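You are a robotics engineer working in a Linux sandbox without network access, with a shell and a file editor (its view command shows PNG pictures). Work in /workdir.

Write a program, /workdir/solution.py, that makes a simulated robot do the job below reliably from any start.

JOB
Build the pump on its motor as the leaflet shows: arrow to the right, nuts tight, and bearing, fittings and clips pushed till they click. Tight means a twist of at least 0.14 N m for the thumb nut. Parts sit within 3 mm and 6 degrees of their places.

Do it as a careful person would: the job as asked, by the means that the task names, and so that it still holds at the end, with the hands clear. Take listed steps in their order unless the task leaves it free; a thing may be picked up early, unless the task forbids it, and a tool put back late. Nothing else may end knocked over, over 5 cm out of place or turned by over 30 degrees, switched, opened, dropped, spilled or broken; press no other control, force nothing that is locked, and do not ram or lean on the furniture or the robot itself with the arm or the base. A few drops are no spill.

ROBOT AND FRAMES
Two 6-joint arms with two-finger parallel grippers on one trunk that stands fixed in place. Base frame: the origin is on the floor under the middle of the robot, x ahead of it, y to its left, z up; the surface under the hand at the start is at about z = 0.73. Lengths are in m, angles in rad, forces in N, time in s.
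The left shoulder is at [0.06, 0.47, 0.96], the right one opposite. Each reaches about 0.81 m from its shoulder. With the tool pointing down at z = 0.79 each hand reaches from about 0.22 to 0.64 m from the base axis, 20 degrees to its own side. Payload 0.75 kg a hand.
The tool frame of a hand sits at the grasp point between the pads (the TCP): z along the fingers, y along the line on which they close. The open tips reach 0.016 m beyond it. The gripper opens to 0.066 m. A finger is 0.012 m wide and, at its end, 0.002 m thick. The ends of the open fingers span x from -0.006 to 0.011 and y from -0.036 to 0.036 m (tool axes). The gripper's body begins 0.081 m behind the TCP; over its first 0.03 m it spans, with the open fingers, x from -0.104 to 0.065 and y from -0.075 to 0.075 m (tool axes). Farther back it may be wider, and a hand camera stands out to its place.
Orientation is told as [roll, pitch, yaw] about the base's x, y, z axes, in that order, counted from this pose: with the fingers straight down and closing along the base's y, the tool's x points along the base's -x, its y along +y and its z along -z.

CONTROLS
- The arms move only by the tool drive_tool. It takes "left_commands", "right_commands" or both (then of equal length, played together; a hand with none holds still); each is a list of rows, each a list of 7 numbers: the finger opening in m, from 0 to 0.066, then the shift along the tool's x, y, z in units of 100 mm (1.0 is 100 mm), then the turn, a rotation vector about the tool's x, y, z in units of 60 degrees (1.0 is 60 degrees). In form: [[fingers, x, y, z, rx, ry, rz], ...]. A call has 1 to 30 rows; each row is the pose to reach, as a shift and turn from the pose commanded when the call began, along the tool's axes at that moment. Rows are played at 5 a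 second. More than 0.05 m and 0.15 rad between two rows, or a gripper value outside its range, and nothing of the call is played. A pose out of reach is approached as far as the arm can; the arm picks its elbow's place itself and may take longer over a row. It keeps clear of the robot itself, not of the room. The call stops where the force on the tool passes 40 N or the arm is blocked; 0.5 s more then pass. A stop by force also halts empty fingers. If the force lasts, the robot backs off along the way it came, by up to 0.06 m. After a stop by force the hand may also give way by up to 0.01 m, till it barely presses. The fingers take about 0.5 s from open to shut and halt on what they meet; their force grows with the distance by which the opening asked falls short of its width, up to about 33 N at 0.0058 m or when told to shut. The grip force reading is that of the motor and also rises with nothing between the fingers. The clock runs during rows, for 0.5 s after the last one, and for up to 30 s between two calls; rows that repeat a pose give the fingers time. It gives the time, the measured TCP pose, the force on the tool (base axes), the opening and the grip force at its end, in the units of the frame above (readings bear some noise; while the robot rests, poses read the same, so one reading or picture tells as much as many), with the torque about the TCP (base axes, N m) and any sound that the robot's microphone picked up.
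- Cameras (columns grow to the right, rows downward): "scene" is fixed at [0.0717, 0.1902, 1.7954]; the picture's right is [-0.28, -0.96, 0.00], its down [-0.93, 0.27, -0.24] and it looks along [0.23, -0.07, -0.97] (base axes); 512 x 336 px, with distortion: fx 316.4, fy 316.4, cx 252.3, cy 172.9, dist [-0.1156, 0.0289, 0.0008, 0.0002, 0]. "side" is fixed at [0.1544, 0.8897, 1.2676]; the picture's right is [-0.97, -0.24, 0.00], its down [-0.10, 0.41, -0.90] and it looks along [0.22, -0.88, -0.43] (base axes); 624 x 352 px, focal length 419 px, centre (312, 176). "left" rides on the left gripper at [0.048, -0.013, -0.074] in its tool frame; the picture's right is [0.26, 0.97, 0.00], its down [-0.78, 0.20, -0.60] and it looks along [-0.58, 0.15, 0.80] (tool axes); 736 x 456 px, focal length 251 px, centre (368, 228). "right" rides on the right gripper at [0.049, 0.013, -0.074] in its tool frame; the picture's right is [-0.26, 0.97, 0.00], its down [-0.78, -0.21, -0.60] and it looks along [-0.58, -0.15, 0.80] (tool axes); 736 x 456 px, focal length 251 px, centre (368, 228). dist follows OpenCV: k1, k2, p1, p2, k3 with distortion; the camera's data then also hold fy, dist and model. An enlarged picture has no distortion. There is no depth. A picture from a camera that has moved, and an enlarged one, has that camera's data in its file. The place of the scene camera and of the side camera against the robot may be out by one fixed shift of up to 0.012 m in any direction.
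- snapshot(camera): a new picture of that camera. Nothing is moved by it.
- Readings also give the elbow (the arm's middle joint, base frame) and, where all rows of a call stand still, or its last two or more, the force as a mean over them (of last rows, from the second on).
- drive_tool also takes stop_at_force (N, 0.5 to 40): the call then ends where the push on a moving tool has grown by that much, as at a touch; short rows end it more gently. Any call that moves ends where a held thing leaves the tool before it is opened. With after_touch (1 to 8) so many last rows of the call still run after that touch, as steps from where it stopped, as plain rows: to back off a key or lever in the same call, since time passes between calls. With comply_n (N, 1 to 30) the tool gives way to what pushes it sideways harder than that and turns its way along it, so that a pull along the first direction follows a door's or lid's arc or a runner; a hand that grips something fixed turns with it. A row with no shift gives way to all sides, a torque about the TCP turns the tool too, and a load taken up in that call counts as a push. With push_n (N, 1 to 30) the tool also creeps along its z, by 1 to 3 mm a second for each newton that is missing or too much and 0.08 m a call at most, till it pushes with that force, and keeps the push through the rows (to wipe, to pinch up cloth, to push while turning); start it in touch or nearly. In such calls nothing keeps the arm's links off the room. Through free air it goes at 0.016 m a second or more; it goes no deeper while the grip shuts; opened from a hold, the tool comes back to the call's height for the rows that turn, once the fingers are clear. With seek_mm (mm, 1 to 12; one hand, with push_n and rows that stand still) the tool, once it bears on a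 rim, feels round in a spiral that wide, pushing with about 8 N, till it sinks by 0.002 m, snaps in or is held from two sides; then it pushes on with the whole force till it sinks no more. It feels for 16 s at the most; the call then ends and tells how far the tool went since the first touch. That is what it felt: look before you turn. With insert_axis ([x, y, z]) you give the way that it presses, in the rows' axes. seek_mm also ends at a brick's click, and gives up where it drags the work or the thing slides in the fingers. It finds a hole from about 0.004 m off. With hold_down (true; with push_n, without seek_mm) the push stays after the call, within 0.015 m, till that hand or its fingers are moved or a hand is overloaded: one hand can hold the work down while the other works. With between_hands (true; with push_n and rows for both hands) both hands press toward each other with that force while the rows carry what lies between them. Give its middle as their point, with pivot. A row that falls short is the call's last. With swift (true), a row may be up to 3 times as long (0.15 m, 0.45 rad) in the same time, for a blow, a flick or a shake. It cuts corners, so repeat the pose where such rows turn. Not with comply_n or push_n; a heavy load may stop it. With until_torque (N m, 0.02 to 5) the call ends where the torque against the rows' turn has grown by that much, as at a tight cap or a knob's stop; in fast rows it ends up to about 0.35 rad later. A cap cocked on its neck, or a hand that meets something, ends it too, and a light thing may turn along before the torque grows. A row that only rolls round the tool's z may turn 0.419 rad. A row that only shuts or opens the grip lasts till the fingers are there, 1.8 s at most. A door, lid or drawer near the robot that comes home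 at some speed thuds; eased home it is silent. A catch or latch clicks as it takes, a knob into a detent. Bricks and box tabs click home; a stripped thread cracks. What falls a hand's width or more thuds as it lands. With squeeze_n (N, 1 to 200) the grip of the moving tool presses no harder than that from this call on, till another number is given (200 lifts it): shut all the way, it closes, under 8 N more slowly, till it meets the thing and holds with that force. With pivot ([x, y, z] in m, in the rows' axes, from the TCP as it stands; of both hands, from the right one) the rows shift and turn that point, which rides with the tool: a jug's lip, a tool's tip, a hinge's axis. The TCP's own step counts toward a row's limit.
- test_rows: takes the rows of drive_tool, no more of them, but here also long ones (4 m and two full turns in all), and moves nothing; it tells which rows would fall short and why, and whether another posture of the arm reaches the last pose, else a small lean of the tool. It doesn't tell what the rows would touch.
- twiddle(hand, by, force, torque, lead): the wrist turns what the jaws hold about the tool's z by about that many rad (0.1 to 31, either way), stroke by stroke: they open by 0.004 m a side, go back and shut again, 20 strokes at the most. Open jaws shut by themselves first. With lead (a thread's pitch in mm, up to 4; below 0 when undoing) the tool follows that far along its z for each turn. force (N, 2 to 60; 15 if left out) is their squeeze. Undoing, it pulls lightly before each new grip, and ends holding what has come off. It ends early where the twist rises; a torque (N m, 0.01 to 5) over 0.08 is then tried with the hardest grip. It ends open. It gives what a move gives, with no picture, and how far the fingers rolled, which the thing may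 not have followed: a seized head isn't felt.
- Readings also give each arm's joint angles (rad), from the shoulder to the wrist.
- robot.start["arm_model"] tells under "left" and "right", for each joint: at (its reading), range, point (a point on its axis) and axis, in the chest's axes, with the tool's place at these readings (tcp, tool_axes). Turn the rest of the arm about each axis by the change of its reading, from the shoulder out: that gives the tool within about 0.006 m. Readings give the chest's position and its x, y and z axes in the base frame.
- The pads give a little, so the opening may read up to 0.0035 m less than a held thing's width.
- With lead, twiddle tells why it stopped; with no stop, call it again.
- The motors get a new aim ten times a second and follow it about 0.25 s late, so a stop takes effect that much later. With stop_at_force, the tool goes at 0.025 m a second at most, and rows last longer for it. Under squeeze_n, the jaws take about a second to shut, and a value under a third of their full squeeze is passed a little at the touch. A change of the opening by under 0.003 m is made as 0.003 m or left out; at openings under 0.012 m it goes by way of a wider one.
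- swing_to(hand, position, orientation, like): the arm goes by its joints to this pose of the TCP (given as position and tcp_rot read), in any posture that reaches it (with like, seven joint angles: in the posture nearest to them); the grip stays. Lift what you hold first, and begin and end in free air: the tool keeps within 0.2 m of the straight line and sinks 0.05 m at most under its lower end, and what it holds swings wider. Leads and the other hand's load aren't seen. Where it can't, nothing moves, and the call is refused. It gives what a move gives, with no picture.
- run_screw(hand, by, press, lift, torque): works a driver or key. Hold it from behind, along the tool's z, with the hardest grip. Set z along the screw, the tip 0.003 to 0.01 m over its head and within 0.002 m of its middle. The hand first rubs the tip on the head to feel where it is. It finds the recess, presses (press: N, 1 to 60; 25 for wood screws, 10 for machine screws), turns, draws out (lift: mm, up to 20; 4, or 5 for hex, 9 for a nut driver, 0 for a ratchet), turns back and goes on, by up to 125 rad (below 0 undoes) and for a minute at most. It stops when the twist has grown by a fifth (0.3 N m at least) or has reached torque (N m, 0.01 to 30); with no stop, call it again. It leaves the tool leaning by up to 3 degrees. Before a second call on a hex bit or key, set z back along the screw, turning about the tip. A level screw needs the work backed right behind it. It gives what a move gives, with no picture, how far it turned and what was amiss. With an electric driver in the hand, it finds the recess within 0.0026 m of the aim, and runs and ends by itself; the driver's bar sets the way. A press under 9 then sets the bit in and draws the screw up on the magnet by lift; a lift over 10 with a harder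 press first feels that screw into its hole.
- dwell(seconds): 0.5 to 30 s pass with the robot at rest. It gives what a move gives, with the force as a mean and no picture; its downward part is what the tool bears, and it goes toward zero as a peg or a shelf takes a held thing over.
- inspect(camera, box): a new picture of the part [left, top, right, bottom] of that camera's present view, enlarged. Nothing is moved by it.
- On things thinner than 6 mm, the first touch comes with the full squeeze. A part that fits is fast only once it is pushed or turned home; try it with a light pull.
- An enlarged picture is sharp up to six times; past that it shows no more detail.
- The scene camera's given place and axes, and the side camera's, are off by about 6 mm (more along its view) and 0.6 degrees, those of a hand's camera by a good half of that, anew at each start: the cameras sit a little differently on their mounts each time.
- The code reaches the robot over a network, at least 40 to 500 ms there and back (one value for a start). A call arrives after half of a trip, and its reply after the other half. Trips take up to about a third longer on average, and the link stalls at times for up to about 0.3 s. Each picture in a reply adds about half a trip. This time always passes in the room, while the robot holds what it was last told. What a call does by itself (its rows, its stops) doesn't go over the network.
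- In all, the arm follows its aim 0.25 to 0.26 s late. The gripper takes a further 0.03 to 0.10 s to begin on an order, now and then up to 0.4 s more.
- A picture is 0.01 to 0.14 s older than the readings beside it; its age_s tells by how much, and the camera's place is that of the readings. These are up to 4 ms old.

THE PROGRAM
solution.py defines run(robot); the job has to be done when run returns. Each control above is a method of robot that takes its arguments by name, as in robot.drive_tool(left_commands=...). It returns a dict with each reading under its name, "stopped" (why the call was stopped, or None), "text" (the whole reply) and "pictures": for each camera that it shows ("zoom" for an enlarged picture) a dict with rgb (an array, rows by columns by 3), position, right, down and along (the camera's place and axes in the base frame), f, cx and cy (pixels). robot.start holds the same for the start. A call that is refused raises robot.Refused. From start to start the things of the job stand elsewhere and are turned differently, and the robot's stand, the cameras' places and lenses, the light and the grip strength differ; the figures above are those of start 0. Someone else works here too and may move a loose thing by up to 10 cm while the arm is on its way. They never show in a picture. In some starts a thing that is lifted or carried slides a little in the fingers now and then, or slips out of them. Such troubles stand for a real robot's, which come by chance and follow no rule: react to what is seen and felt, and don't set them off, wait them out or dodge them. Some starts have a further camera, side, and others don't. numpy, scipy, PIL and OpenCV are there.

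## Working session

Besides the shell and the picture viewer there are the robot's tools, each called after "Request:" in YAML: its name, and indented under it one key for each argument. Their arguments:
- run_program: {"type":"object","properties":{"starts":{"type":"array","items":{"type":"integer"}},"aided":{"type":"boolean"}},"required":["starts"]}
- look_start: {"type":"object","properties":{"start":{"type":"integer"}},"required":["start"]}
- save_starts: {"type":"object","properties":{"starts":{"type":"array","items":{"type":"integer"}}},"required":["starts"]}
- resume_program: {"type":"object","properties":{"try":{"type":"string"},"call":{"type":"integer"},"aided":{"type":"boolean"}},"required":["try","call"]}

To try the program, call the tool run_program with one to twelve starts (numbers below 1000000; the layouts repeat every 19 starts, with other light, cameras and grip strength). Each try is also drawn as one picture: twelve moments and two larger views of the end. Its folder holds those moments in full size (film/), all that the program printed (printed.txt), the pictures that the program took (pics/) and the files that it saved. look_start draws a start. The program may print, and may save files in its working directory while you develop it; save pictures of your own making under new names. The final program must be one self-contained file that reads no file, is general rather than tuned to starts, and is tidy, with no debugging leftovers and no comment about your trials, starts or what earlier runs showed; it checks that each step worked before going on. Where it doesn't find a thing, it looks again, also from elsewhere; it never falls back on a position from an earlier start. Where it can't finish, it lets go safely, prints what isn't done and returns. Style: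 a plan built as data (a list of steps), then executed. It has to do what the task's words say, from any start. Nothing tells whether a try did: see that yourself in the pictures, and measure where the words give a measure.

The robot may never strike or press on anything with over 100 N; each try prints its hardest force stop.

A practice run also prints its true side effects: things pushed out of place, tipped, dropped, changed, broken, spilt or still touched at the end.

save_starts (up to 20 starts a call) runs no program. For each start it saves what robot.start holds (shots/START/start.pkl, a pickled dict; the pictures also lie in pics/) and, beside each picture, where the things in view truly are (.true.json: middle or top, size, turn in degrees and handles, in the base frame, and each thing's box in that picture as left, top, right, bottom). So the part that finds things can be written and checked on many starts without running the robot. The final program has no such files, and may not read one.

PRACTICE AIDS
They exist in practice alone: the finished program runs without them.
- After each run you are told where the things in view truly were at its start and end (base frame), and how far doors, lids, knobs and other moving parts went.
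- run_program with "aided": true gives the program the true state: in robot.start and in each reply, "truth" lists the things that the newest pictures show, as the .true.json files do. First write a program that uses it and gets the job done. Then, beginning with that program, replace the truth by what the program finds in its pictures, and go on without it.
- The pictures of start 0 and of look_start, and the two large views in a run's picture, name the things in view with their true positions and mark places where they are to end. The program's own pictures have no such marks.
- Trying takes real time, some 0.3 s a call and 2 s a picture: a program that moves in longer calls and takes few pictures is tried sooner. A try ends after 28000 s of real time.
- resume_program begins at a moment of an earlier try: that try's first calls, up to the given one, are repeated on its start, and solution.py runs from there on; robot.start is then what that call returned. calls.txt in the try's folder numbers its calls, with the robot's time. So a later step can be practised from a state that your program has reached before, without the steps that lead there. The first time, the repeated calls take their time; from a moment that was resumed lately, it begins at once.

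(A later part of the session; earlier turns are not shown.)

```bash
cd /workdir; sed -n 620,1130p dev/final_066.py
```

```text
    def __init__(self, model, chest):
        self.zero, self.limits, points, axes = (np.array(model[key], float)[JOINTS]
                                                for key in ("at", "range", "point", "axis"))
        self.points, self.axes = points + chest, unit(axes)
        tool_axes = Rotation.from_matrix(np.transpose(model["tool_axes"])).as_matrix()
        self.tool = frame(tool_axes, np.add(model["tcp"], chest))
        straight_wrist = self.zero * (1, 1, 1, 0, 0, 0)
        self.tool, self.points, self.axes = self.forward(straight_wrist)
        self.zero = straight_wrist
        self.shoulder = self.points[1]
        self.upper, self.fore = self.points[2] - self.shoulder, self.points[4] - self.points[2]
        self.length = norm(self.upper) + norm(self.fore)
        self.wrist_in_tool = apply(inv(self.tool), self.points[4])

    def forward(self, angles):
        """The tool's pose, and a point and the direction of each joint's axis."""
        chain, points, axes = np.eye(4), [], []
        for point, axis, angle in zip(self.points, self.axes, angles - self.zero):
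            points.append(apply(chain, point))
            axes.append(chain[:3, :3] @ axis)
            spin = rot(axis * angle)
            chain = chain @ frame(spin, point - spin @ point)
        return chain @ self.tool, np.array(points), np.array(axes)

    def jacobian(self, angles):
        tool, points, axes = self.forward(angles)
        return np.hstack([np.cross(axes, tool[:3, 3] - points), axes]).T

    def slack(self, poses):
        """How much farther the wrist could go from the shoulder."""
        wrist = poses[..., :3, :3] @ self.wrist_in_tool + poses[..., :3, 3]
        return self.length - np.linalg.norm(wrist - self.shoulder, axis=-1)

    def solve(self, poses):
        """Joint angles for each pose, with the elbow up; not a number where it is out of reach."""
        def about(axis, a, b):
            return np.arctan2(np.cross(a, b) @ axis, (a * b).sum(axis=-1) - (a @ axis) * (b @ axis))

        def spin(axis, angle):
            cross, angle = cross_matrix(axis), np.asarray(angle)[..., None, None]
            return np.eye(3) + np.sin(angle) * cross + (1 - np.cos(angle)) * (cross @ cross)
        reach = poses[..., :3, :3] @ self.wrist_in_tool + poses[..., :3, 3] - self.shoulder
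        cosine = ((reach ** 2).sum(axis=-1) - self.upper @ self.upper - self.fore @ self.fore) / (
            2 * norm(self.upper) * norm(self.fore))
        waist_axis, pitch_axis, elbow_axis, roll_axis, bend_axis, spin_axis = self.axes
        elbow = np.arccos(np.where(np.abs(cosine) < 1, cosine, np.nan)) - about(elbow_axis, self.upper, self.fore)
        waist = about(waist_axis, self.upper + self.fore, reach)
        pitch = about(pitch_axis, self.upper + spin(elbow_axis, elbow) @ self.fore,
                      (spin(waist_axis, -waist) @ reach[..., None])[..., 0])
        arm = spin(waist_axis, waist) @ spin(pitch_axis, pitch) @ spin(elbow_axis, elbow)
        basis = np.column_stack([roll_axis, bend_axis, np.cross(roll_axis, bend_axis)])
        rest = basis.T @ np.swapaxes(arm, -1, -2) @ poses[..., :3, :3] @ self.tool[:3, :3].T @ basis
        wrist = (np.arctan2(rest[..., 1, 0], -rest[..., 2, 0]), np.arccos(np.clip(rest[..., 0, 0], -1, 1)),
                 np.arctan2(rest[..., 0, 1], rest[..., 0, 2]) * np.sign(spin_axis @ roll_axis))
        return self.zero + np.stack([waist, pitch, elbow, *wrist], axis=-1)


# ---------------------------------------------------------------- kinds of things

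ROUND = 24
GRIP_OVERRUN = 0.0003


def spins(count):
    return np.array([turn(2 * np.pi * k / count * Z) for k in range(count)])


def hoop(radius, z, count=16):
    return np.column_stack([circle(radius, count), np.full(count, z)]) * MM


class Mark:
    """A patch of colour that tells a thing from itself turned round, and the mix of channels that shows it."""

    def __init__(self, marked, plain, mix, reverse):
        self.patches, self.mix, self.reverse = (marked, plain), mix, reverse

    def evidence(self, shape, pose, view, blockers):
        eye, tones = view.pose[:3, 3], []
        for patch, share in zip(self.patches, (0.5, 0.2)):
            points = apply(pose, patch[~shape.hides(patch, apply(inv(pose), eye), -0.06 * MM)])
            points = points[~blockers.hides(points, eye, 0.8 * MM) & view.holds(view.project(points)[0])]
            if len(points) < 3:
                return 0.0
            tones.append(np.quantile(np.log(view.colours(points) + 6) @ self.mix, share))
        return tones[0] - tones[1] - 0.5


WINGS = np.array([(x, s * y, 30) for x, y in ((5, 4.5), (5, 6.5), (7, 5), (9, 4.6)) for s in (-1, 1)]) * MM
ARROW = Mark(WINGS, WINGS * (-1, 1, 1), (0, 3, 0), turn(np.pi * Z))
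BLACK_END = Mark(np.vstack([hoop(2.5, 18), hoop(4.3, 17.5)]),
                 np.vstack([hoop(6, 5), hoop(6, 12), hoop(5.4, 17)]), (-1.6, 1.6, 0), shift(z=0.018) @ turn(np.pi * X))


class Kind:
    """A model with its tints against the wood, its symmetry about z, the sides that it may lie on, and the
    pinches by which it is held and pushed."""

    def __init__(self, name, shape, tints, folds, downs, pinches=(), pushes=(), mass=0.01, squash=None, mark=None):
        self.name, self.shape, self.tints, self.folds = name, shape, np.reshape(tints, (-1, 2)), folds
        self.mass, self.squash, self.mark = mass, squash, mark
        self.gripped = shape.narrowed(1 - (squash + GRIP_OVERRUN) / pinches[0].width) if squash else shape
        self.vertices, self.cloud = shape.vertices(), shape.cloud(0.003)
        self.middle = (self.vertices.min(axis=0) + self.vertices.max(axis=0)) / 2
        self.radius = np.linalg.norm(self.vertices - self.middle, axis=1).max()
        self.rests, size = [self.rest(down) for down in downs], np.ptp(self.vertices, axis=0)
        self.is_flat, self.is_plate = size[1] > 1.8 * size[2], size[1] > 0.05
        ways = [(pinch, way) for pinch in pinches for way in ((1, -1) if folds % 2 or pinch.line[2] else (1,))]
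        self.grasps = [Grasp(pinch, lean, way) for pinch, way in ways for lean in self.leans(pinch, way, 7.5)]
        self.makeshifts = [Grasp(pinch, lean, way, aside) for pinch, way in ways
                           for lean in self.leans(pinch, way, 3.75) for aside in (0, -0.003, 0.003)]
        self.pushes = [Grasp(pinch, lean, push=True) for pinch in pushes for lean in np.arange(-67.5, 68, 7.5) * DEG]

    def leans(self, pinch, way, step):
        """The leans at which the fingers pass whatever stands out beyond the pinch."""
        proud = self.cloud[np.abs((self.cloud - pinch.point) @ pinch.line) > pinch.width / 2 + 0.002]
        jaws = fingers(pinch.width)
        return [lean for lean in np.arange(-180, 180, step) * DEG
                if not len(proud) or jaws.clearance(apply(Grasp(pinch, lean, way).pose, proud)) > 0.0015]

    def rest(self, down):
        """The pose on a level surface through the origin, with that side down and the middle over it."""
        pose = frame(align(down, -Z))
        return moved(pose, -np.append(apply(pose, self.middle)[:2], apply(pose, self.vertices)[:, 2].min()))

    def lies(self, fallen):
        """The rests to be looked for, each with its odds. A flat thing lies on its edge or back only after a fall."""
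        if self.is_flat:
            return [(self.rests[0], 1), *((rest, 0.78) for rest in self.rests[1:] if fallen)]
        return [(rest, 0.96 ** rank) for rank, rest in enumerate(self.rests)]

    def yaws(self, rest):
        """The distinct ways to turn the resting thing about the vertical."""
        count = 24 // self.folds if abs(rest[2, 2]) > 0.9 else 24
        return spins(24)[:count]

    def settled(self, pose, ground):
        """The resting pose nearest to this one, on a surface of that height."""
        rest = max(self.rests, key=lambda rest: self.likeness(rest, pose))
        twin = max(spins(self.folds), key=lambda twin: (rest @ twin)[2, :3] @ pose[2, :3])
        level = frame(align(pose[:3, :3] @ (rest @ twin)[2, :3], Z) @ pose[:3, :3])
        return moved(level, np.append((apply(pose, self.middle) - apply(level, self.middle))[:2], ground + rest[2, 3]))

    def twin(self, pose, like):
        """The pose, turned within the kind's symmetry to be as near as can be to another."""
        relative = pose[:3, :3].T @ like[:3, :3]
        angle = np.arctan2(relative[1, 0] - relative[0, 1], relative[0, 0] + relative[1, 1])
        pitch = 2 * np.pi / self.folds
        return pose @ turn((angle if self.folds == ROUND else round(angle / pitch) * pitch) * Z)

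    def likeness(self, rest, pose):
        return ((rest @ spins(self.folds))[:, 2, :3] @ pose[2, :3]).max()

    def is_reversed(self, pose, view, blockers):
        if not self.mark:
            return False
        own, other = (self.mark.evidence(self.shape, p, view, blockers) for p in (pose, pose @ self.mark.reverse))
        return other > own + 0.2

    def resembles(self, tint):
        return any(norm(tint - own) < 0.2 + 0.35 * norm(own) for own in self.tints)


class Pinch:
    """Where the fingertips go on a part, their closing line and their opening (in mm), what that costs, and how
    much more if the part is to be seated so."""

    def __init__(self, point, line, width, cost=0.0, clumsy=0.0):
        self.point, self.line, self.width = np.multiply(point, MM), unit(line), width * MM
        self.cost, self.clumsy = cost, clumsy


class Grasp:
    """A pinch at a lean, perhaps with the part nearer to one finger: the part's pose in the tool's frame."""

    def __init__(self, pinch, lean, way=1, aside=0.0, push=False):
        self.tip = TIP + push * np.sign(lean) * 0.005 * X + aside * Y
        axes = align(Y, way * pinch.line) @ rot(-lean * Y) @ FINGERS_DOWN
        self.pose = inv(frame(axes, pinch.point - axes @ self.tip))
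        self.width, self.clumsy, self.lean = pinch.width, pinch.clumsy, lean
        self.cost = pinch.cost + 3 * push * lean ** 2 + 100 * abs(aside)


class Thing:
    """A thing and its pose: in the base frame on the table, in the motor's frame on the pump, and in the
    tool's frame, with its width between the fingers, in a hand."""

    def __init__(self, kind, pose, width=None):
        self.kind, self.pose, self.width, self.cost = kind, pose, width, 0
        self.anchor, self.sure, self.unseen = None, True, 0

    def middle(self):
        return apply(self.pose, self.kind.middle)

    def is_perched(self):
        """Whether the loose thing lies on top of the pump."""
        return bool(self.middle()[2] > MOTOR_FOOT + 0.08)


GREY, BRASS = (-0.16, 0.23), (0.08, -0.42)
BEARING = Kind("bearing", bearing_shape(), [(0.03, 0.06), (0.15, -0.12), GREY], ROUND, [-Z, X],
               [Pinch(5 * Z, X, 29), Pinch(7 * Z, X, 29, 0.2)], [Pinch(17 * Z, X, 12)], mass=0.04)
HOUSING = Kind("bearing housing", plate_shape(0, 22, [17.2], [17.2], [(0, 0)]), GREY, 4, [-Z, X],
               [Pinch(9 * Z, X, 58)], [Pinch(25 * Z, X, 44)], mass=0.08)
DIAPHRAGM = Kind("diaphragm", diaphragm_shape(), (0.17, -0.34), 4, [-Z, X - 0.1 * Z, Z],
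                 [Pinch(6 * Z, X, 58), Pinch(2.4 * Z, X, 28.6, 0.5, np.inf)], [Pinch(14 * Z, X + Y, 10)], squash=0.0015)
VALVE_PLATE = Kind("valve plate", plate_shape(0, 12, [2.8], [6.32]), GREY, 4, [-Z, X, Z],
                   [Pinch(4.5 * Z, X, 58), Pinch(6.5 * Z, X, 58, 0.2)], [Pinch(15 * Z, X + Y, 10)], mass=0.04)
CARTRIDGE = Kind("cartridge", cartridge_shape(), (0.45, 0.05), ROUND, [-Z, X, Z],
                 [Pinch(12 * Z, X, 12), Pinch(6 * Z, X, 12, 3, np.inf)], [Pinch(21 * Z, X, 2)], mark=BLACK_END)
COVER = Kind("cover", cover_shape(), GREY, 1, [-Z, Y, -Y, Z],
             [Pinch(14 * Z, Y, 58), *(Pinch((0, y, 15), X, 58, 1.5, np.inf) for y in (-19, 19))],
             [Pinch(33 * Z, X, 10), Pinch(33 * Z, Y, 10)], mass=0.08, mark=ARROW)
KNURL = Pinch(7.5 * Z, X, 20)
NUT = Kind("thumb nut", nut_shape(), BRASS, ROUND, [-Z, X, Z, 4.2 * X - 4 * Z], [KNURL], mass=0.02)
FITTING = Kind("fitting", fitting_shape(), GREY, 6, [X], [Pinch(24 * Z, X, 24)], [Pinch(33 * Z, X, 17.5)])
CLIP = Kind("clip", clip_shape(), (-0.64, 0.77), 2, [Y, -Z, X, Z],
            [Pinch(27 * Z, X, 28, clumsy=6), Pinch(26 * Z, Y, 13), Pinch(29 * Z, Y, 13, 0.4),
             Pinch((11.5, 0, 17), Z, 34, 1.5, np.inf), Pinch(22 * Z, X, 28, 2, np.inf)], [Pinch(37 * Z, X, 17)])
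HOLDER = Kind("holder", holder_shape(), (-0.33, 0.42), 4, [-Z])
KINDS = (BEARING, HOUSING, DIAPHRAGM, VALVE_PLATE, CARTRIDGE, COVER, NUT, FITTING, CLIP, HOLDER)


# ---------------------------------------------------------------- moving an arm

FRICTION_BAND = np.array([4.5, 2.0, 7.0, 2.5, 3.0, 6.5]) * 1e-3
REST_SCATTER = np.array([1.5, 2.0, 2.0, 3.0, 3.0, 3.0]) * 1e-3
STIFFNESS = np.array([88.0, 220.0, 220.0, 55.0, 100.0, 45.0])
END_ROOM = np.array([0.1, 0.025, 0.025, 0.1, 0.067, 0.1])
ROW_SHIFT, ROW_TURN, ASTRAY = 0.045, 0.135, 0.25
PUSH_SHARES = (0.4, 0.7, 1, 1, 1, 0.6, 0.3)


class Friction:
    """A Kalman filter over what keeps the joints short of their aims: the offset of the commanded pose,
    a drifting rest, each joint's friction, the shoulder's friction under load, and weights that sag."""

    COMMAND, DRIFT, BAND, LOAD = slice(0, 6), slice(6, 12), slice(12, 19), 22

    def __init__(self, linkage, joints):
        self.linkage = linkage
        self.state = np.concatenate([np.zeros(12), FRICTION_BAND, [0.27, 0.5, 0.76, 0.05, 0]])
        self.cov = np.diag([*[0] * 6, *REST_SCATTER, *0.2 * FRICTION_BAND, 0.05, 0.2, 0.2, 0.06, 0]) ** 2
        self.bounds = np.outer((0.4, 1.7), self.state[self.BAND])
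        self.lose_command(joints)

    def reset(self, index, value, deviation):
        self.state[index], self.cov[index], self.cov[:, index] = value, 0, 0
        index = np.arange(len(self.state))[index]
        self.cov[index, index] = np.square(deviation)

    def lose_command(self, joints):
        self.anchor = self.linkage.forward(joints)[0][:3, 3]
        self.reset(self.COMMAND, 0, [0.006] * 3 + [0.015] * 3)

    def doubt(self):
        """Makes the next rest count for more."""
        self.cov[self.DRIFT, self.DRIFT] += np.diag(1.3 * REST_SCATTER) ** 2

    def bear(self, mass):
        self.reset(self.LOAD, mass, 0.5 * mass)

    def rows(self, joints, way):
        tool, points, axes = self.linkage.forward(joints)
        weights = 9.81 * np.array([(np.cross(place - points, Z) * axes).sum(axis=1) * (np.arange(6) < last)
                                   for place, last in ((points[2], 2), (points[4], 3), (tool[:3, 3], 6))]).T
        weights /= STIFFNESS[:, None]
        lever = np.eye(6)
        lever[:3, 3:] = -cross_matrix(tool[:3, 3] - self.anchor)
        command = np.linalg.pinv(self.linkage.jacobian(joints), 0.005) @ lever
        loaded = way * np.eye(6)[1] * abs(weights[1] @ (0.8, 1.0, 0.5 + self.state[self.LOAD]))
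        return np.column_stack([-command, np.eye(6), np.eye(6) * way, loaded, weights, weights[:, 2]])

    def offset(self, joints, way=0):
        return self.rows(joints, way) @ self.state

    def learn(self, joints, miss, travel, way, distance):
        """Takes in a rest: `travel` is how far each joint has gone since it last turned round."""
        self.cov[self.DRIFT, self.DRIFT] += np.diag(REST_SCATTER * min(0.2 + 2 * distance, 1)) ** 2
        sliding = (np.abs(way) == 1) & (travel * way > 0.002)
        rows = self.rows(joints, np.where(np.abs(travel) > 0.002, np.sign(travel), way))
        doubt = rows @ self.cov @ rows.T + np.diag(REST_SCATTER ** 2 * np.where(sliding, 1, 4))
        miss = miss - rows @ self.state
        doubt *= np.sqrt(max(miss @ np.linalg.solve(doubt, miss) / 60, 1))
        gain = self.cov @ rows.T @ np.linalg.inv(doubt)
        self.state += gain @ miss
        self.cov -= gain @ rows @ self.cov
        self.state[self.BAND] = np.clip(self.state[self.BAND], *self.bounds)


class Errors:
    """A Kalman filter over what the readings miss: each arm's joint offsets, play and tool mount, and
    the motor's pose."""

    PLAY = np.array([2.5, 1.5, 1.5, 2.0, 2.0, 2.0]) * 1e-3
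    MOTOR = slice(36, 42)

    def __init__(self):
        arm = [0.015, 0.007, 0.007, 0.06, 0.06, 0.06, *self.PLAY, *[0.001] * 3, *[0.005] * 3]
        self.cov = np.diag(arm + arm + [0.1, 0.1, 0.001, 0.002, 0.002, 0.04]) ** 2
        self.state, self.motor_guess = np.zeros(42), shift(0.45, 0, MOTOR_FOOT)

    def block(self, side, k):
        first = 18 * HANDS.index(side) + 6 * k
        return slice(first, first + 6)

    def joints(self, side):
        return self.state[self.block(side, 0)] + self.state[self.block(side, 1)]

    def mount(self, side):
        return moved(np.eye(4), self.state[self.block(side, 2)])

    def motor(self):
        return moved(self.motor_guess, self.state[self.MOTOR])

    def loosen(self, side, travel):
        """After a move the play seen before it says less."""
        play, kept = self.block(side, 1), 0.9 * np.exp(-np.abs(travel) / 0.06)
        self.state[play] *= kept
        self.cov[play] *= kept[:, None]
        self.cov[:, play] *= kept
        self.cov[play, play] += np.diag((1 - kept ** 2) * self.PLAY ** 2)

    def slope(self, arm, point, on_motor):
        """How each error would seem to move a thing at that point, as the arm's camera sees it."""
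        tool, slope, lever = arm.tool(), np.zeros((6, 42)), np.eye(6)
        lever[:3, 3:] = -cross_matrix(point - tool[:3, 3])
        slope[:, self.block(arm.side, 0)] = slope[:, self.block(arm.side, 1)] = arm.linkage.jacobian(arm.posture())
        slope[:, self.block(arm.side, 2)] = np.kron(np.eye(2), tool[:3, :3])
        slope = -lever @ slope
        if on_motor:
            slope[:, self.MOTOR] = np.eye(6)
            slope[:3, 39:] = -cross_matrix(point - self.motor()[:3, 3])
        return slope

    def update(self, slope, prior_cov, step, cov):
        """Takes in a fit that moved by `step` from its prior and left the covariance `cov`."""
        gain = self.cov @ slope.T @ np.linalg.inv(prior_cov)
        change = gain @ step
        self.state += change
        self.cov += np.diag((0.04 * change) ** 2) - gain @ (prior_cov - cov) @ gain.T


class Arm:
    """One arm, driven by its joints. `errors` holds what sight has shown to be wrong in its readings."""

    def __init__(self, robot, side, errors):
        self.robot, self.side, self.errors = robot, side, errors
        self.linkage = Linkage(robot.start["arm_model"][side], robot.start["chest position"])
        self.outward, self.clicks, self.jaws = np.sign(self.linkage.shoulder[1]), 0, WIDEST
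        self.read(robot.start)
        self.friction = Friction(self.linkage, self.joints)
        self.aim = self.joints + self.friction.offset(self.joints)
        self.picture = View(robot.start["pictures"][side])
        self.camera = inv(self.linkage.forward(self.joints)[0]) @ self.picture.pose
        self.held, self.slipped = None, False

    def read(self, reply):
        def get(name):
            return reply[f"{self.side}_{name}"]
        self.joints, self.opening = np.array(get("joint angles"))[JOINTS], get("opening")
        self.force = np.array(reply.get(f"{self.side}_mean force") or get("wrist_force"))
        self.torque = np.array(get("torque"))
        self.clicks += ("snap" in str(reply.get("heard"))) - ("pop" in str(reply.get("heard")))

    def posture(self):
        return self.joints + self.errors.joints(self.side)

    def tool_at(self, posture):
        return self.linkage.forward(posture)[0] @ self.errors.mount(self.side)

    def tool(self):
        return self.tool_at(self.posture())

    def limits(self):
        return self.linkage.limits.T + self.errors.joints(self.side)

    def posture_for(self, tool):
        """The posture for each pose, with every joint kept short of its ends."""
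        low, high = self.limits()
        return np.clip(self.linkage.solve(tool @ inv(self.errors.mount(self.side))), low + END_ROOM, high - END_ROOM)

    def send(self, aims, jaws=None):
        """Plays the joint aims, one a row; tells why the robot stopped, if it did."""
        before, stopped = self.joints, None
        self.jaws = self.jaws if jaws is None else jaws
        for first in range(0, len(aims), 30):
            origin = inv(self.linkage.forward(self.aim)[0])
            steps = [origin @ self.linkage.forward(aim)[0] for aim in aims[first:first + 30]]
            rows = [[float(v) for v in (self.jaws, *step[:3, 3] * 10, *rotvec(step) / (60 * DEG))] for step in steps]
            reply = self.robot.drive_tool(**{f"{self.side}_commands": rows})
            self.read(reply)
            self.aim = aims[first + len(rows) - 1]
            short = "out of reach" in reply["text"] or np.abs(self.joints - self.aim).max() > ASTRAY
            stopped = reply["stopped"] or ("a row fell short" if short else None)
            if stopped:
                self.slipped |= "left the tool" in stopped
                self.lose_aim()
                break
        self.errors.loosen(self.side, self.joints - before)
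        return stopped

    def lose_aim(self):
        """After a stop the robot aims at about where the arm is."""
        self.friction.lose_command(self.joints)
        self.aim = self.joints + self.friction.offset(self.joints)

    def unbend(self, position):
        """Goes by its joints, fingers down: in a straight move a stretched elbow may fold the wrong way."""
        like = np.insert(self.linkage.solve(frame(FINGERS_DOWN, position)), 2, 0).tolist()
        self.read(self.robot.swing_to(hand=self.side, position=list(position), orientation=[0, 0, 0], like=like))
        self.lose_aim()

    def spaced(self, aims):
        """The aims, with rows put between those that lie too far apart."""
        rows = [self.aim]
        for aim in aims:
            start, count = rows[-1], 0
            while True:
                count += 1
                part = [start + (aim - start) * k / count for k in range(count + 1)]
                poses = [self.linkage.forward(q)[0] for q in part]
                steps = [gap(b, a) for a, b in zip(poses, poses[1:])]
                if all(norm(s[:3]) < ROW_SHIFT and norm(s[3:]) < ROW_TURN for s in steps):
                    break
            rows += part[1:]
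        return rows[1:]

    def follow(self, postures, free=True, settle=3):
        """Goes through the postures, each joint led by its friction, and comes to rest at the last."""
        if np.isnan(postures).any():
            raise Setback("out of reach")
        before, shown = self.joints, self.errors.joints(self.side)
        goals = np.array(postures) - shown
        aims, way, turned = [], np.zeros(6), before
        for step, goal in zip(np.diff([before, *goals], axis=0), goals):
            turned = np.where(way * step < 0, goal - step, turned)
            way = np.clip(np.where(way * step < 0, 0, way) + step / 0.001, -1, 1)
            aims.append(goal + self.friction.offset(goal, way))
        rows = self.spaced(aims + aims[-1:] * settle + [goals[-1] + self.friction.offset(goals[-1])])
        stopped = self.send(rows)
        if free and not stopped:
            self.friction.learn(self.joints, aims[-1] - self.joints, self.joints - turned, way,
                                norm(self.joints - before))
        return stopped

    def line(self, start, end, pace):
        """Postures on the straight way between two tool poses, `pace` metres apart."""
        step = gap(end, start)
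        count = int(np.ceil(max(norm(step[:3]), 0.2 * norm(step[3:]), 1e-9) / pace))
        postures = self.posture_for(np.array([blend(start, end, (k + 1) / count) for k in range(count)]))
        if np.isnan(postures).any():
            raise Setback("out of reach")
        return postures

    def glide(self, tool, pace=0.008, free=True):
        return self.follow(self.line(self.tool(), tool, pace), free)

    def press(self, force, point, tool, stir=0.0):
        """Leans on a point with that force, a share of which may circle sideways, and eases off again so that a
        click falls within the call. Each joint aims beyond its place by what the force bends it back."""
        posture = self.posture_for(tool)
        if np.isnan(posture).any():
            raise Setback("out of reach")
        forces = np.outer(PUSH_SHARES, force)
        if stir:
            sideways = circle(stir * norm(force), 8) @ align(Z, force)[:, :2].T
            forces = np.insert(forces, 3, force + np.tile(sideways, (2, 1)), axis=0)
        loads = np.hstack([forces, np.cross(point - self.tool_at(posture)[:3, 3], forces)])
        rest = posture - self.errors.joints(self.side)
        return self.send(self.spaced([rest + bend + self.friction.offset(rest, np.clip(bend / 0.003, -1, 1))
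                                      for bend in loads @ self.linkage.jacobian(posture) / STIFFNESS]))

    def ease(self, kept=0.0):
        """Takes any push off the hand, where it stands, but for the share that is to be kept."""
        rest = (1 - kept) * (self.joints + self.friction.offset(self.joints)) + kept * self.aim
        if np.abs(rest - self.aim).max() > 0.008:
            self.send(self.spaced([(rest + self.aim) / 2, rest, rest]))

    def grip(self, width):
        self.send([self.aim] * 3, np.clip(width, 0, WIDEST))

    def carry(self, thing):
        """Notes what the hand holds from now on, if anything."""
        self.held, self.slipped = thing, False
        self.friction.bear(thing.kind.mass if thing else 0)

    def has_lost(self):
        """Whether the part has left the fingers: they close after a hard one, but not after a soft one."""
        return bool(self.held and (self.opening < 0.6 * self.held.width or self.held.kind.squash and self.slipped))

    def look(self, points=None, margin=0.01, most=5.0):
        """A picture of the hand's camera, enlarged round the points; its pose is in the tool's frame."""
        if points is None:
            return View(self.robot.snapshot(camera=self.side)["pictures"][self.side], self.camera)
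        pixels, depth = self.picture.placed(self.tool() @ self.camera).project(points)
        size = self.picture.size
        pad = (margin * self.picture.f / depth)[:, None]
        low, high = np.clip((pixels - pad).min(axis=0), 0, size), np.clip((pixels + pad).max(axis=0), 0, size)
        half = size / 2 * np.clip(((high - low) / size).max(), 1 / most, 1)
        middle = np.clip((low + high) / 2, half, size - half)
        window = [int(round(v)) for v in (*(middle - half), *(middle + half))]
        return View(self.robot.inspect(camera=self.side, box=window)["pictures"]["zoom"], self.camera)


# ---------------------------------------------------------------- seeing

PARKED = {"left": (0.28, 0.47, 1.06), "right": (0.28, -0.47, 1.06)}
GOOD_FIT = 0.38
```

```bash
cd /workdir; sed -n 1130,1560p dev/final_066.py
```

```text
def leaning(yaw, lean):
    """The tool's axes when its camera's side, lowered by `lean`, faces away from the direction `yaw`."""
    return rot(yaw * Z) @ rot(-lean * Y) @ FINGERS_DOWN


def tilts(angle):
    return [np.zeros(3), *(s * angle * axis for axis in (X, Y, Z) for s in (-1, 1))]


class Eyes:
    """Fits the models to the hand cameras' pictures and keeps the arms' errors up to date."""

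    def __init__(self, errors):
        self.errors, self.built = errors, {}
        self.rebuild()

    def rebuild(self):
        """Makes the pump's model anew from the motor and the parts that are on it."""
        self.tower = Shape().add(MOTOR_BODY)
        for part in self.built.values():
            self.tower.add(part.kind.shape, part.pose, edges=part.sure)
        self.pump = Shape().add(self.tower).add(MOTOR_PLATE)
        self.pump_cloud = np.vstack([MOTOR_CLOUD, *(apply(p.pose, p.kind.cloud) for p in self.built.values())])

    def blockers(self, arm, with_held=True):
        shape = fingers(arm.opening)
        if arm.held and with_held:
            shape.add(arm.held.kind.shape, arm.held.pose)
        return Shape().add(shape, arm.tool(), edges=False)

    def find_fingers(self, arm):
        """Sets the camera's place against the fingers from a picture of them."""
        for width in (0.044, 0.036, 0.052):
            arm.grip(width)
            arm.grip(width)
            view = arm.look(apply(arm.tool(), [TIP - 0.012 * Z + s * width / 2 * Y for s in (-1, 1)]), 0.012)
            cov = spread((0.003, 0.003, 0.006), 0.4 * DEG, view.pose, -view.pose[:3, 3])
            guesses = [moved(np.eye(4), depth * view.pose[:3, 2]) for depth in (0, -0.005, 0.005, -0.01, 0.01)]
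            fit = locate(fingers(arm.opening), [view], guesses, cov, 0.008, tries=6, prior=np.eye(4))
            if fit.support > 0.45:
                arm.camera = inv(fit.pose) @ arm.camera
                return
        raise Setback(f"the {arm.side} camera doesn't show its fingers")

    def sight(self, arm, view, shape, prior, own_cov=None, guesses=None, reach=None, blockers=None):
        """The fit of a model near its prior pose. Without a covariance of its own it stands on the motor."""
        tool = arm.tool()
        view = view.placed(tool @ view.pose)
        slope = self.errors.slope(arm, prior[:3, 3], own_cov is None)
        cov = slope @ self.errors.cov @ slope.T + spread(0.0003, 0.1 * DEG) + (0 if own_cov is None else own_cov)
        blockers = blockers or self.blockers(arm)
        reach = reach or 3 * np.sqrt(np.trace(cov[:3, :3]) / 3) + 0.001
        fit = locate(shape, [view], guesses or [prior], cov, reach, blockers, prior=prior)
        fit.good = fit.support > GOOD_FIT and fit.surprise < 6
        if fit.good:
            self.errors.update(slope, cov, gap(fit.pose, prior), fit.cov)
            fit.seen = arm.tool() @ inv(tool) @ fit.pose
        return fit

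    def see_pump(self, arm, view=None, rough=False, blockers=None, guide=None):
        """Fits the pump, or only the part of it that is named as the guide."""
        motor, shape = self.errors.motor(), self.pump
        if guide:
            shape = Shape().add(shape, edges=False).add(self.built[guide].kind.shape, self.built[guide].pose)
        view = view or arm.look(apply(motor, shape.vertices()), 0.04 if rough else 0.008)
        guesses = [moved(motor, (0, 0, 0, *tilt)) for tilt in tilts(4 * DEG)] if rough else None
        return self.sight(arm, view, shape, motor, None, guesses, 0.05 if rough else None, blockers)

    def pump_top(self, arm, kind, pose):
        """A picture of a part, whose pose is in the motor's frame, and of the pump beside it."""
        level = min(apply(pose, kind.vertices)[:, 2].min(), STUD_TOP - 0.012)
        plate = [(*np.multiply(c, MM), level + z) for c in corners(29) for z in (-0.012, 0.005)]
        return arm.look(apply(self.errors.motor(), np.vstack([plate, apply(pose, kind.vertices)])), 0.003)

    def list_part(self, name, part):
        """Puts a part into the pump's model, or with None takes it out."""
        self.built = {key: p for key, p in {**self.built, name: part}.items() if p}
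        self.rebuild()

    def distrust(self, name):
        """Keeps a part that is about to move from misleading the pump's fit."""
        self.built[name].sure = False
        self.rebuild()

    def see_built(self, arm, name, guide=None):
        """Where a listed part lies in the motor's frame, if it is seen near its place."""
        part = self.built[name]
        kind, view = part.kind, self.pump_top(arm, part.kind, part.pose)
        self.list_part(name, None)
        self.see_pump(arm, view, False, self.blockers(arm).add(kind.shape, self.errors.motor() @ part.pose), guide)
        motor = self.errors.motor()
        prior, spun = motor @ part.pose, (-15, 0, 15, 30) if kind is FITTING else (0,)
        cov = spread((0.001, 0.001, 0.003), DEG * np.array([2, 2, max(2, *spun)]), prior)
        fit = self.sight(arm, view, kind.shape, prior, cov, [prior @ turn(angle * DEG * Z) for angle in spun],
                         blockers=self.blockers(arm).add(self.pump, motor))
        self.list_part(name, part)
        if not fit.good or fit.support < 0.48:
            return None
        seen = kind.twin(inv(self.errors.motor()) @ fit.seen, part.pose)
        return shift(z=seen[2, 3] - part.pose[2, 3]) @ self.see_play(arm, fit, part) if kind.is_plate else seen

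    def see_play(self, arm, fit, plate):
        """Where a fitted plate lies within its play on the studs."""
        motor = plate.kind.twin(fit.pose, self.errors.motor() @ plate.pose) @ inv(plate.pose)
        cov = spread((0.0005, 0.0005, 1e-5), (1e-5, 1e-5, 0.7 * DEG), motor)
        blockers = self.blockers(arm).add(plate.kind.shape, fit.pose)
        return inv(Fit(MOTOR_STUDS, [fit.traces[0].view], motor, motor, cov, blockers).pose) @ motor @ plate.pose

    def see_load(self, arm, view=None):
        """Finds how the held part sits in the fingers: it may have slid along its axis or swung between the pads.
        Tells whether it could be made out."""
        held = arm.held
        if arm.has_lost():
            raise Setback(f"the {held.kind.name} isn't in the fingers")
        view = view or arm.look(apply(arm.tool() @ held.pose, held.kind.vertices), 0.006)
        blockers = fingers(arm.opening).add(self.pump, inv(arm.tool()) @ self.errors.motor(), edges=False)
        fresh = held.anchor is None
        prior = held.pose if fresh else held.anchor
        for looseness, swings in ((1, [0]), (3, [0, -12, 12, -25, 25, -40, 40])):
            guesses = [shift(*TIP) @ turn(swing * DEG * Y) @ shift(*-TIP) @ held.pose for swing in swings]
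            across = 0.0008 if fresh else 0.00025
            cov = looseness ** 2 * (spread((across, across, 0.001), 0, prior)
                                    + spread(0, DEG * np.array([0.8, 3.0, 0.8]), lever=prior[:3, 3] - TIP))
            fit = locate(held.kind.gripped, [view], guesses, cov, 0.003 * looseness, blockers, prior=prior)
            if fit.support > GOOD_FIT:
                if held.kind.squash and not touches_both(apply(fit.pose, held.kind.cloud), arm.opening):
                    arm.slipped = True
                    raise Setback(f"the {held.kind.name} has slid off a finger")
                held.pose, held.unseen = fit.pose, 0
                if fresh or fit.surprise * looseness > 3:
                    held.anchor = fit.pose
                return True
        held.unseen += 1
        return False

    def spot_motor(self, arm):
        """Searches a wide picture for the motor; tells where it seems to stand, or None."""
        view = arm.look()
        view = view.placed(arm.tool() @ view.pose)
        guesses = [shift(x, y, MOTOR_FOOT) for x in (0.35, 0.43, 0.51, 0.59) for y in np.arange(-0.32, 0.33, 0.08)]
        guesses = [g for g in guesses if view.holds(view.project(g[:3, 3] + 0.05 * Z)[0], 30)]
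        cov = spread((0.06, 0.06, 0.02), 4 * DEG)
        fit = locate(MOTOR, [view], guesses, cov, 0.05, self.blockers(arm), tries=8, cell=2, reaches=(8, 5, 3))
        return fit.pose if fit.support > GOOD_FIT else None


# ---------------------------------------------------------------- what is on the table

CELL = 0.0015
SHADED_ROWS = 50
PALM_MARGIN = 0.005
SAME_POSE = np.repeat([0.012, 15 * DEG], 3)
GRID = np.stack(np.meshgrid(np.arange(0.15, 0.82, CELL), np.arange(-0.72, 0.72, CELL), [TABLE + 0.008],
                            indexing="ij"), axis=-1)[:, :, 0]


class Tints:
    """A wide picture's brightness and tint, each against that of the wooden table."""

    def __init__(self, view, blockers):
        self.view, self.blockers = view, blockers
        logs = np.log(cv2.GaussianBlur(view.rgb.astype(np.float32), (0, 0), 0.8) + 6)
        self.image = logs @ np.array([[0, 1, 0], [1, -1, 0], [0, -1, 1]], np.float32).T
        pixels, depth = view.project(GRID[::8, ::8].reshape(-1, 3))
        table = sample(self.image, pixels[None])[0][view.holds(pixels) & (depth > 0.05)]
        table = table[table[:, 0] > np.quantile(table[:, 0], 0.9) - 0.9]
        warmth = table[:, 1] - table[:, 2]
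        self.wood = np.median(table[warmth > np.quantile(warmth, 0.85) - 0.15], axis=0)
        self.image -= self.wood

    def at(self, points):
        """The tints at the points (rows by columns), how unlike wood they are, and which are in the picture."""
        pixels, depth = self.view.project(points)
        tints = sample(self.image, pixels)
        return tints, np.hypot(tints[..., 1] / 0.1, tints[..., 2] / 0.15), self.view.holds(pixels) & (depth > 0.05)

    def hidden(self, points, blockers=None, grown=0.003):
        return (blockers or self.blockers).hides(points, self.view.pose[:3, 3], grown)


class Bench:
    """The loose things and the obstacles, as they were last seen."""

    def __init__(self, eyes):
        self.eyes, self.things, self.shunned, self.nearest, self.fallen = eyes, [], [], 0.35, None
        self.furnish(Shape())

    @contextlib.contextmanager
    def attempt(self, tool):
        """A pose of the tool at which something goes wrong is shunned from then on."""
        self.shunned.append(tool)
        yield
        self.shunned.pop()

    def furnish(self, leaflet):
        self.furniture = Shape().add(BASE_PLATE).add(leaflet)
        self.furniture_cloud = self.furniture.cloud(0.012)

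    def fixed(self):
        return Shape().add(self.eyes.pump, self.eyes.errors.motor(), edges=False).add(self.furniture)

    def of_kind(self, kind):
        return [thing for thing in self.things if thing.kind is kind]

    def obstacles(self, without=None):
        """Points on the pump and on the loose things."""
        return np.vstack([apply(self.eyes.errors.motor(), self.eyes.pump_cloud),
                          *(apply(t.pose, t.kind.cloud) for t in self.things if t is not without)])

    def clearance(self, arm, tool, opening, obstacles, load=None):
        """How far the hand, its load and the forearm stay from everything, less a margin for bulky things."""
        grip = fingers(opening)
        if load:
            grip.add(load.kind.shape, load.pose, edges=False)
        local, bulky = apply(inv(tool), obstacles), apply(inv(tool), self.furniture_cloud)
        local = np.vstack([local[np.abs(local + 0.1 * Z).max(axis=1) < 0.2], bulky[np.abs(bulky).max(axis=1) < 0.26]])
        tips, palm = apply(tool, grip.vertices()), apply(tool, PALM.vertices())
        wrist = apply(tool, arm.linkage.wrist_in_tool)
        along, offsets = unit(arm.linkage.shoulder - wrist), obstacles[::3] - wrist
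        offsets -= np.maximum(offsets @ along, 0)[:, None] * along
        return min(grip.clearance(local[np.abs(local).max(axis=1) < 0.11]), PALM.clearance(local) - PALM_MARGIN,
                   tips[:, 2].min() - TABLE + 0.003, palm[:, 2].min() - TABLE - PALM_MARGIN,
                   self.furniture.clearance(np.vstack([tips, palm])) - PALM_MARGIN,
                   np.linalg.norm(offsets, axis=1).min() - 0.045)

    def ground(self, point):
        """The height of what a thing at that place rests on."""
        if np.all(np.abs(apply(inv(self.eyes.errors.motor()), point)[:2]) < (0.055, 0.062)):
            return MOTOR_FOOT + 0.008
        holders = [t for t in self.of_kind(HOLDER) if norm((t.middle() - point)[:2]) > 0.015]
        return TABLE + 0.0085 * any(np.abs(apply(inv(t.pose), point)[:2]).max() < 0.052 for t in holders)

    def resting(self, thing):
        """The thing's pose as it must lie on level ground; on the pump it may lie anyhow."""
        return thing.pose if thing.is_perched() else thing.kind.settled(thing.pose, self.ground(thing.middle()))

    def see(self, arm, thing, doubt=0.004):
        """Looks closely at a loose thing and corrects its pose."""
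        kind = thing.kind
        view = arm.look(apply(thing.pose, kind.vertices), 0.004 + 2 * doubt)
        prior = self.resting(thing)
        blockers = self.eyes.blockers(arm).add(self.fixed())
        for height, tilt in ((0.0005, 0.3 * DEG), (0.005, 8 * DEG))[thing.is_perched():]:
            cov = spread((doubt, doubt, height), (tilt, tilt, 5 * DEG), lever=prior[:3, 3] - thing.middle())
            fit = self.eyes.sight(arm, view, kind.shape, prior, cov, blockers=blockers)
            if fit.good:
                reverse = kind.is_reversed(fit.pose, fit.traces[0].view, blockers)
                thing.pose = fit.seen @ kind.mark.reverse if reverse else fit.seen
                self.enter(thing)
                if reverse:
                    raise Setback(f"the {kind.name} lies the other way round")
                return
        self.things = [other for other in self.things if other is not thing]
        raise Setback(f"the {kind.name} isn't where it was")

    def glance(self, arm):
        view = arm.look()
        return Tints(view.placed(arm.tool() @ view.pose), self.eyes.blockers(arm).add(self.fixed()))

    def find_leaflet(self, glances):
        """Places the leaflet where the pictures show paper inside its lower edges and none outside."""
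        def rim(inset):
            half = LEAFLET_HALF - inset
            return np.array([y * Y + inset * LEAFLET_SLOPE for y in np.linspace(-half, half, 16)]
                            + [s * half * Y + d * LEAFLET_SLOPE for s in (-1, 1) for d in np.linspace(0.01, 0.12, 8)])
        centre, step = np.array([*self.eyes.errors.motor()[:2, 3] + (0.21, 0), 0]), np.array([0.012, 0.02, 4 * DEG])
        papers, signs = [], np.repeat([1, -1], 32)
        for glance in glances:
            rows, columns = np.mgrid[:glance.view.size[1]:2, :glance.view.size[0]:2]
            rays = glance.view.rays(np.column_stack([columns.ravel(), rows.ravel()]))
            hidden = glance.hidden(glance.view.pose[:3, 3] + 0.3 * unit(rays)).reshape(rows.shape)
            tints = glance.image[::2, ::2]
            paper = np.clip(1.5 - np.linalg.norm(tints[..., 1:] - GREY, axis=2) / 0.12, -1, 1)
            papers.append((np.minimum(paper, np.clip(3 * tints[..., 0] + 1, -1, 1)) * ~hidden).astype(np.float32))
        for span, inset in ((9, 0.009), (5, 0.003)):
            points = np.vstack([rim(inset), rim(-inset)])
            places = centre + step * np.array(list(itertools.product(range(-span, span + 1), repeat=3)))
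            poses = [frame(rot(yaw * Z), (x, y, TABLE)) for x, y, yaw in places]
            world, scores = np.array([apply(pose, points) for pose in poses]), 0
            for glance, paper in zip(glances, papers):
                pixels, depth = glance.view.project(world)
                scores += (sample(paper, pixels / 2) * (glance.view.holds(pixels) & (depth > 0.05))) @ signs
            centre, step = places[np.argmax(scores)], step / 4
        self.furnish(Shape().add(LEAFLET, poses[np.argmax(scores)]))

    def strike(self, glance):
        """Strikes out the things that are gone from a wide picture."""
        for thing in list(self.things):
            points = apply(thing.pose, thing.kind.cloud)[::3]
            _, odd, shown = (values[0] for values in glance.at(points[None]))
            shown &= ~glance.hidden(points)
            if shown.mean() > 0.7 and (odd[shown] > 0.45).mean() < 0.3:
                self.things.remove(thing)

    def unexplained(self, arm, glance, region):
        """Where a wide picture shows something new: unlike wood, on a grey plate unlike both wood and grey, and
        in the robot's shadow at the table's near edge unlike the rest of that shadow."""
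        tints, odd, shown = glance.at(GRID)
        motor, grey = self.eyes.errors.motor(), HOLDER.tints[0]
        fixed = self.eyes.blockers(arm).add(self.eyes.tower, motor, edges=False)
        known, plates = Shape().add(self.furniture), Shape().add(MOTOR_PLATE, motor)
        for thing in self.things:
            if thing.sure:
                (plates if thing.kind is HOLDER else known).add(thing.kind.shape, thing.pose, edges=False)
        share = np.clip(tints[..., 1:] @ grey / (grey @ grey), 0, 1.2)
        vivid = np.linalg.norm(tints[..., 1:] - share[..., None] * grey, axis=2) > 0.2
        marked, shaded = shown & (odd > 0.62) & region, tints[:SHADED_ROWS]
        shadow = np.median([np.roll(shaded, cells, axis=1) for cells in (-90, -70, -50, 50, 70, 90)], axis=0)
        marked[:SHADED_ROWS] &= np.linalg.norm((shaded - shadow) / (0.5, 0.1, 0.15), axis=2) > 0.7
        for shape, grown, masked in ((fixed, 0.003, True), (known, 0.007, True), (plates, 0.006, ~vivid)):
            asked = marked & masked
            marked[asked] = ~glance.hidden(GRID[asked], shape, grown)
        marked = cv2.morphologyEx(marked.astype(np.uint8), cv2.MORPH_CLOSE, np.ones((3, 3)))
        return cv2.morphologyEx(marked, cv2.MORPH_OPEN, np.ones((3, 3)))

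    def scan(self, arm, around=None, radius=0.45):
        """Brings the list of things up to date from a wide picture. A patch that fits nothing may be two things."""
        glance = self.glance(arm)
        self.strike(glance)
        around = glance.view.pose[:3, 3] if around is None else around
        tints, odd, _ = glance.at(GRID)
        marked = self.unexplained(arm, glance, np.linalg.norm(GRID[..., :2] - around[:2], axis=2) < radius + 0.1)
        count, labels, stats, _ = cv2.connectedComponentsWithStats(marked)

        def explain(cells):
            place = GRID[cells].mean(axis=0)
            covered = any(norm((t.middle() - place)[:2]) < 0.6 * t.kind.radius for t in self.things
                          if t.sure and t.kind is not HOLDER)
            if covered or norm((place - around)[:2]) > radius:
                return True
            tint = np.average(tints[cells][:, 1:], axis=0, weights=np.minimum(odd[cells], 3) ** 2)
            return self.identify(arm, glance.view, place, ConvexHull(GRID[cells][:, :2]).volume, tint)
        for k in np.argsort(-stats[:, 4]):
            area, blob = stats[k, 4] * CELL ** 2, labels == k
            if k and area > 60e-6 and stats[k, 2:4].max() * CELL < 0.17 and not explain(blob) and area > 400e-6:
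                offsets = GRID - GRID[blob].mean(axis=0)
                half = offsets @ np.linalg.svd(offsets[blob], full_matrices=False)[2][0] > 0
                explain(blob & half)
                explain(blob & ~half)

    def identify(self, arm, wide, place, area, tint):
        """Fits the kinds of like tint and size to an enlarged picture of a patch, and lists the best if it is good."""
        def cover(kind, rest):
            pixels = wide.project(apply(shift(*place[:2], ground) @ rest, kind.vertices))[0]
            return ConvexHull(wide.on_plane(pixels, GRID[0, 0, 2])[:, :2]).volume
        ground = self.ground(place)
        place = wide.on_plane(wide.project(place)[0], place[2] + ground - TABLE)
        options = [(kind, rest, odds) for kind in KINDS for rest, odds in kind.lies(kind is self.fallen)
                   if kind.resembles(tint) and 0.2 < area / cover(kind, rest) < 2.8]
        if not options:
            return False
        view = arm.look(place[None], 2 * max(kind.radius for kind, *_ in options))
        view = view.placed(arm.tool() @ view.pose)
        blockers, fits = self.eyes.blockers(arm).add(self.fixed()), []
        for kind, rest, odds in options:
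            guesses = [shift(*place[:2], ground) @ yaw @ rest for yaw in kind.yaws(rest)]
            cov = spread((0.015, 0.015, 0.004), (1.5 * DEG, 1.5 * DEG, 15 * DEG))
            fit = locate(kind.shape, [view], guesses, cov, 0.006 + 0.4 * kind.radius, blockers, reaches=(12, 6, 3))
            whole = Trace(kind.shape, fit.pose, view, border=-400)
            fit.kind, fit.merit = kind, odds * fit.merit * min(1, 0.25 + fit.count / max(len(whole.points), 1))
            fits.append(fit)
        best = max(fits, key=lambda fit: fit.merit)
        if best.merit < 0.48:
            return False
        kind = best.kind
        thing = Thing(kind, best.pose @ kind.mark.reverse if kind.is_reversed(best.pose, view, blockers) else best.pose)
        thing.sure = best.merit > 0.62
        for other in self.things:
            if other.kind is kind and np.all(np.abs(gap(kind.twin(thing.pose, other.pose), other.pose)) < SAME_POSE):
                thing, other.sure = other, True
        self.enter(thing)
        return True

    def search_pump(self, arm, kind):
        """Lists a part of this kind that has come to lie on the pump or hangs on its studs, if there is one."""
        eyes = self.eyes
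        deck = max([0.09, *(apply(p.pose, p.kind.vertices)[:, 2].max() for p in eyes.built.values() if p.kind.is_plate)])
        poses = [shift(z=deck) @ yaw @ rest for rest in kind.rests for yaw in kind.yaws(rest)]
        if kind.is_plate:
            poses = [shift(z=STUD_TOP - 0.004) @ yaw for yaw in kind.yaws(kind.rests[0])]
            poses += [shift(z=z) @ turn(tilt) @ yaw for z in np.arange(deck, STUD_TOP, 0.012)
                      for tilt in tilts(12 * DEG)[:5] for yaw in spins(4)[:4 // kind.folds]]
        view = arm.look(apply(eyes.errors.motor(), [(0, 0, deck), (0, 0, STUD_TOP + 0.02)]), 0.05)
        eyes.see_pump(arm, view)
        view, blockers = view.placed(arm.tool() @ view.pose), eyes.blockers(arm).add(self.fixed())
        fit = locate(kind.shape, [view], list(eyes.errors.motor() @ poses), spread(0.015, 15 * DEG),
                     0.012 if kind.is_plate else 0.035, blockers, tries=8)
        thing = Thing(kind, fit.pose @ kind.mark.reverse if kind.is_reversed(fit.pose, view, blockers) else fit.pose)
        fitted = any(norm(apply(eyes.errors.motor(), part.middle()) - thing.middle()) < 0.8 * kind.radius
                     for part in eyes.built.values() if part.kind is kind)
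        whole = fit.count > 0.5 * len(Trace(kind.shape, fit.pose, view).points)
        if fit.merit > 0.52 and whole and thing.is_perched() and not fitted:
            self.enter(thing)
        return thing in self.things

    def enter(self, thing):
        """Lists a thing in place of whatever was thought to lie just there."""
        def overlaps(other):
            apart = norm((other.middle() - thing.middle())[:2])
            stacked = (other.kind is HOLDER) != (thing.kind is HOLDER)
            return other is thing or apart < 0.5 * (other.kind.radius + thing.kind.radius) and not stacked
        self.things = [other for other in self.things if not overlaps(other)] + [thing]


# ---------------------------------------------------------------- choosing grasps and ways

RELAY_COST = 2.0
HEADROOM, RUNG = 0.015, 0.02
CARRY_LEVEL, LEVELS = TABLE + 0.04, (0.79, 0.85, 0.925, 1.0, 1.06)
RELAY_SPOTS = [(0.29, 0.0), (0.25, 0.1), (0.25, -0.1), (0.36, 0.28), (0.36, -0.28)]


def penalty(value, good, bad):
    """Nothing from `good` on, one at `bad`, and endless beyond it."""
    share = np.maximum((good - value) / (good - bad), 0)
    return np.where(share <= 1, share ** 2, np.inf)


def discomfort(arm, tools):
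    """How ill each tool pose suits the arm; endless where it can't take it."""
    angles, (low, high) = arm.posture_for(tools), arm.limits()
    room = (np.minimum(angles - low, high - angles) / END_ROOM).min(axis=-1)
    return (2 * penalty(arm.linkage.slack(tools), 0.04, 0.005) + penalty(room, 4.5, 1.2)
            + penalty(angles[..., 4], 0.6, 0.25) + np.nan_to_num(0.2 * angles[..., 3] ** 2 + 0.02 * angles[..., 5] ** 2))


def cheapest(costs):
    return tuple(int(k) for k in np.unravel_index(costs.argmin(), costs.shape))
```

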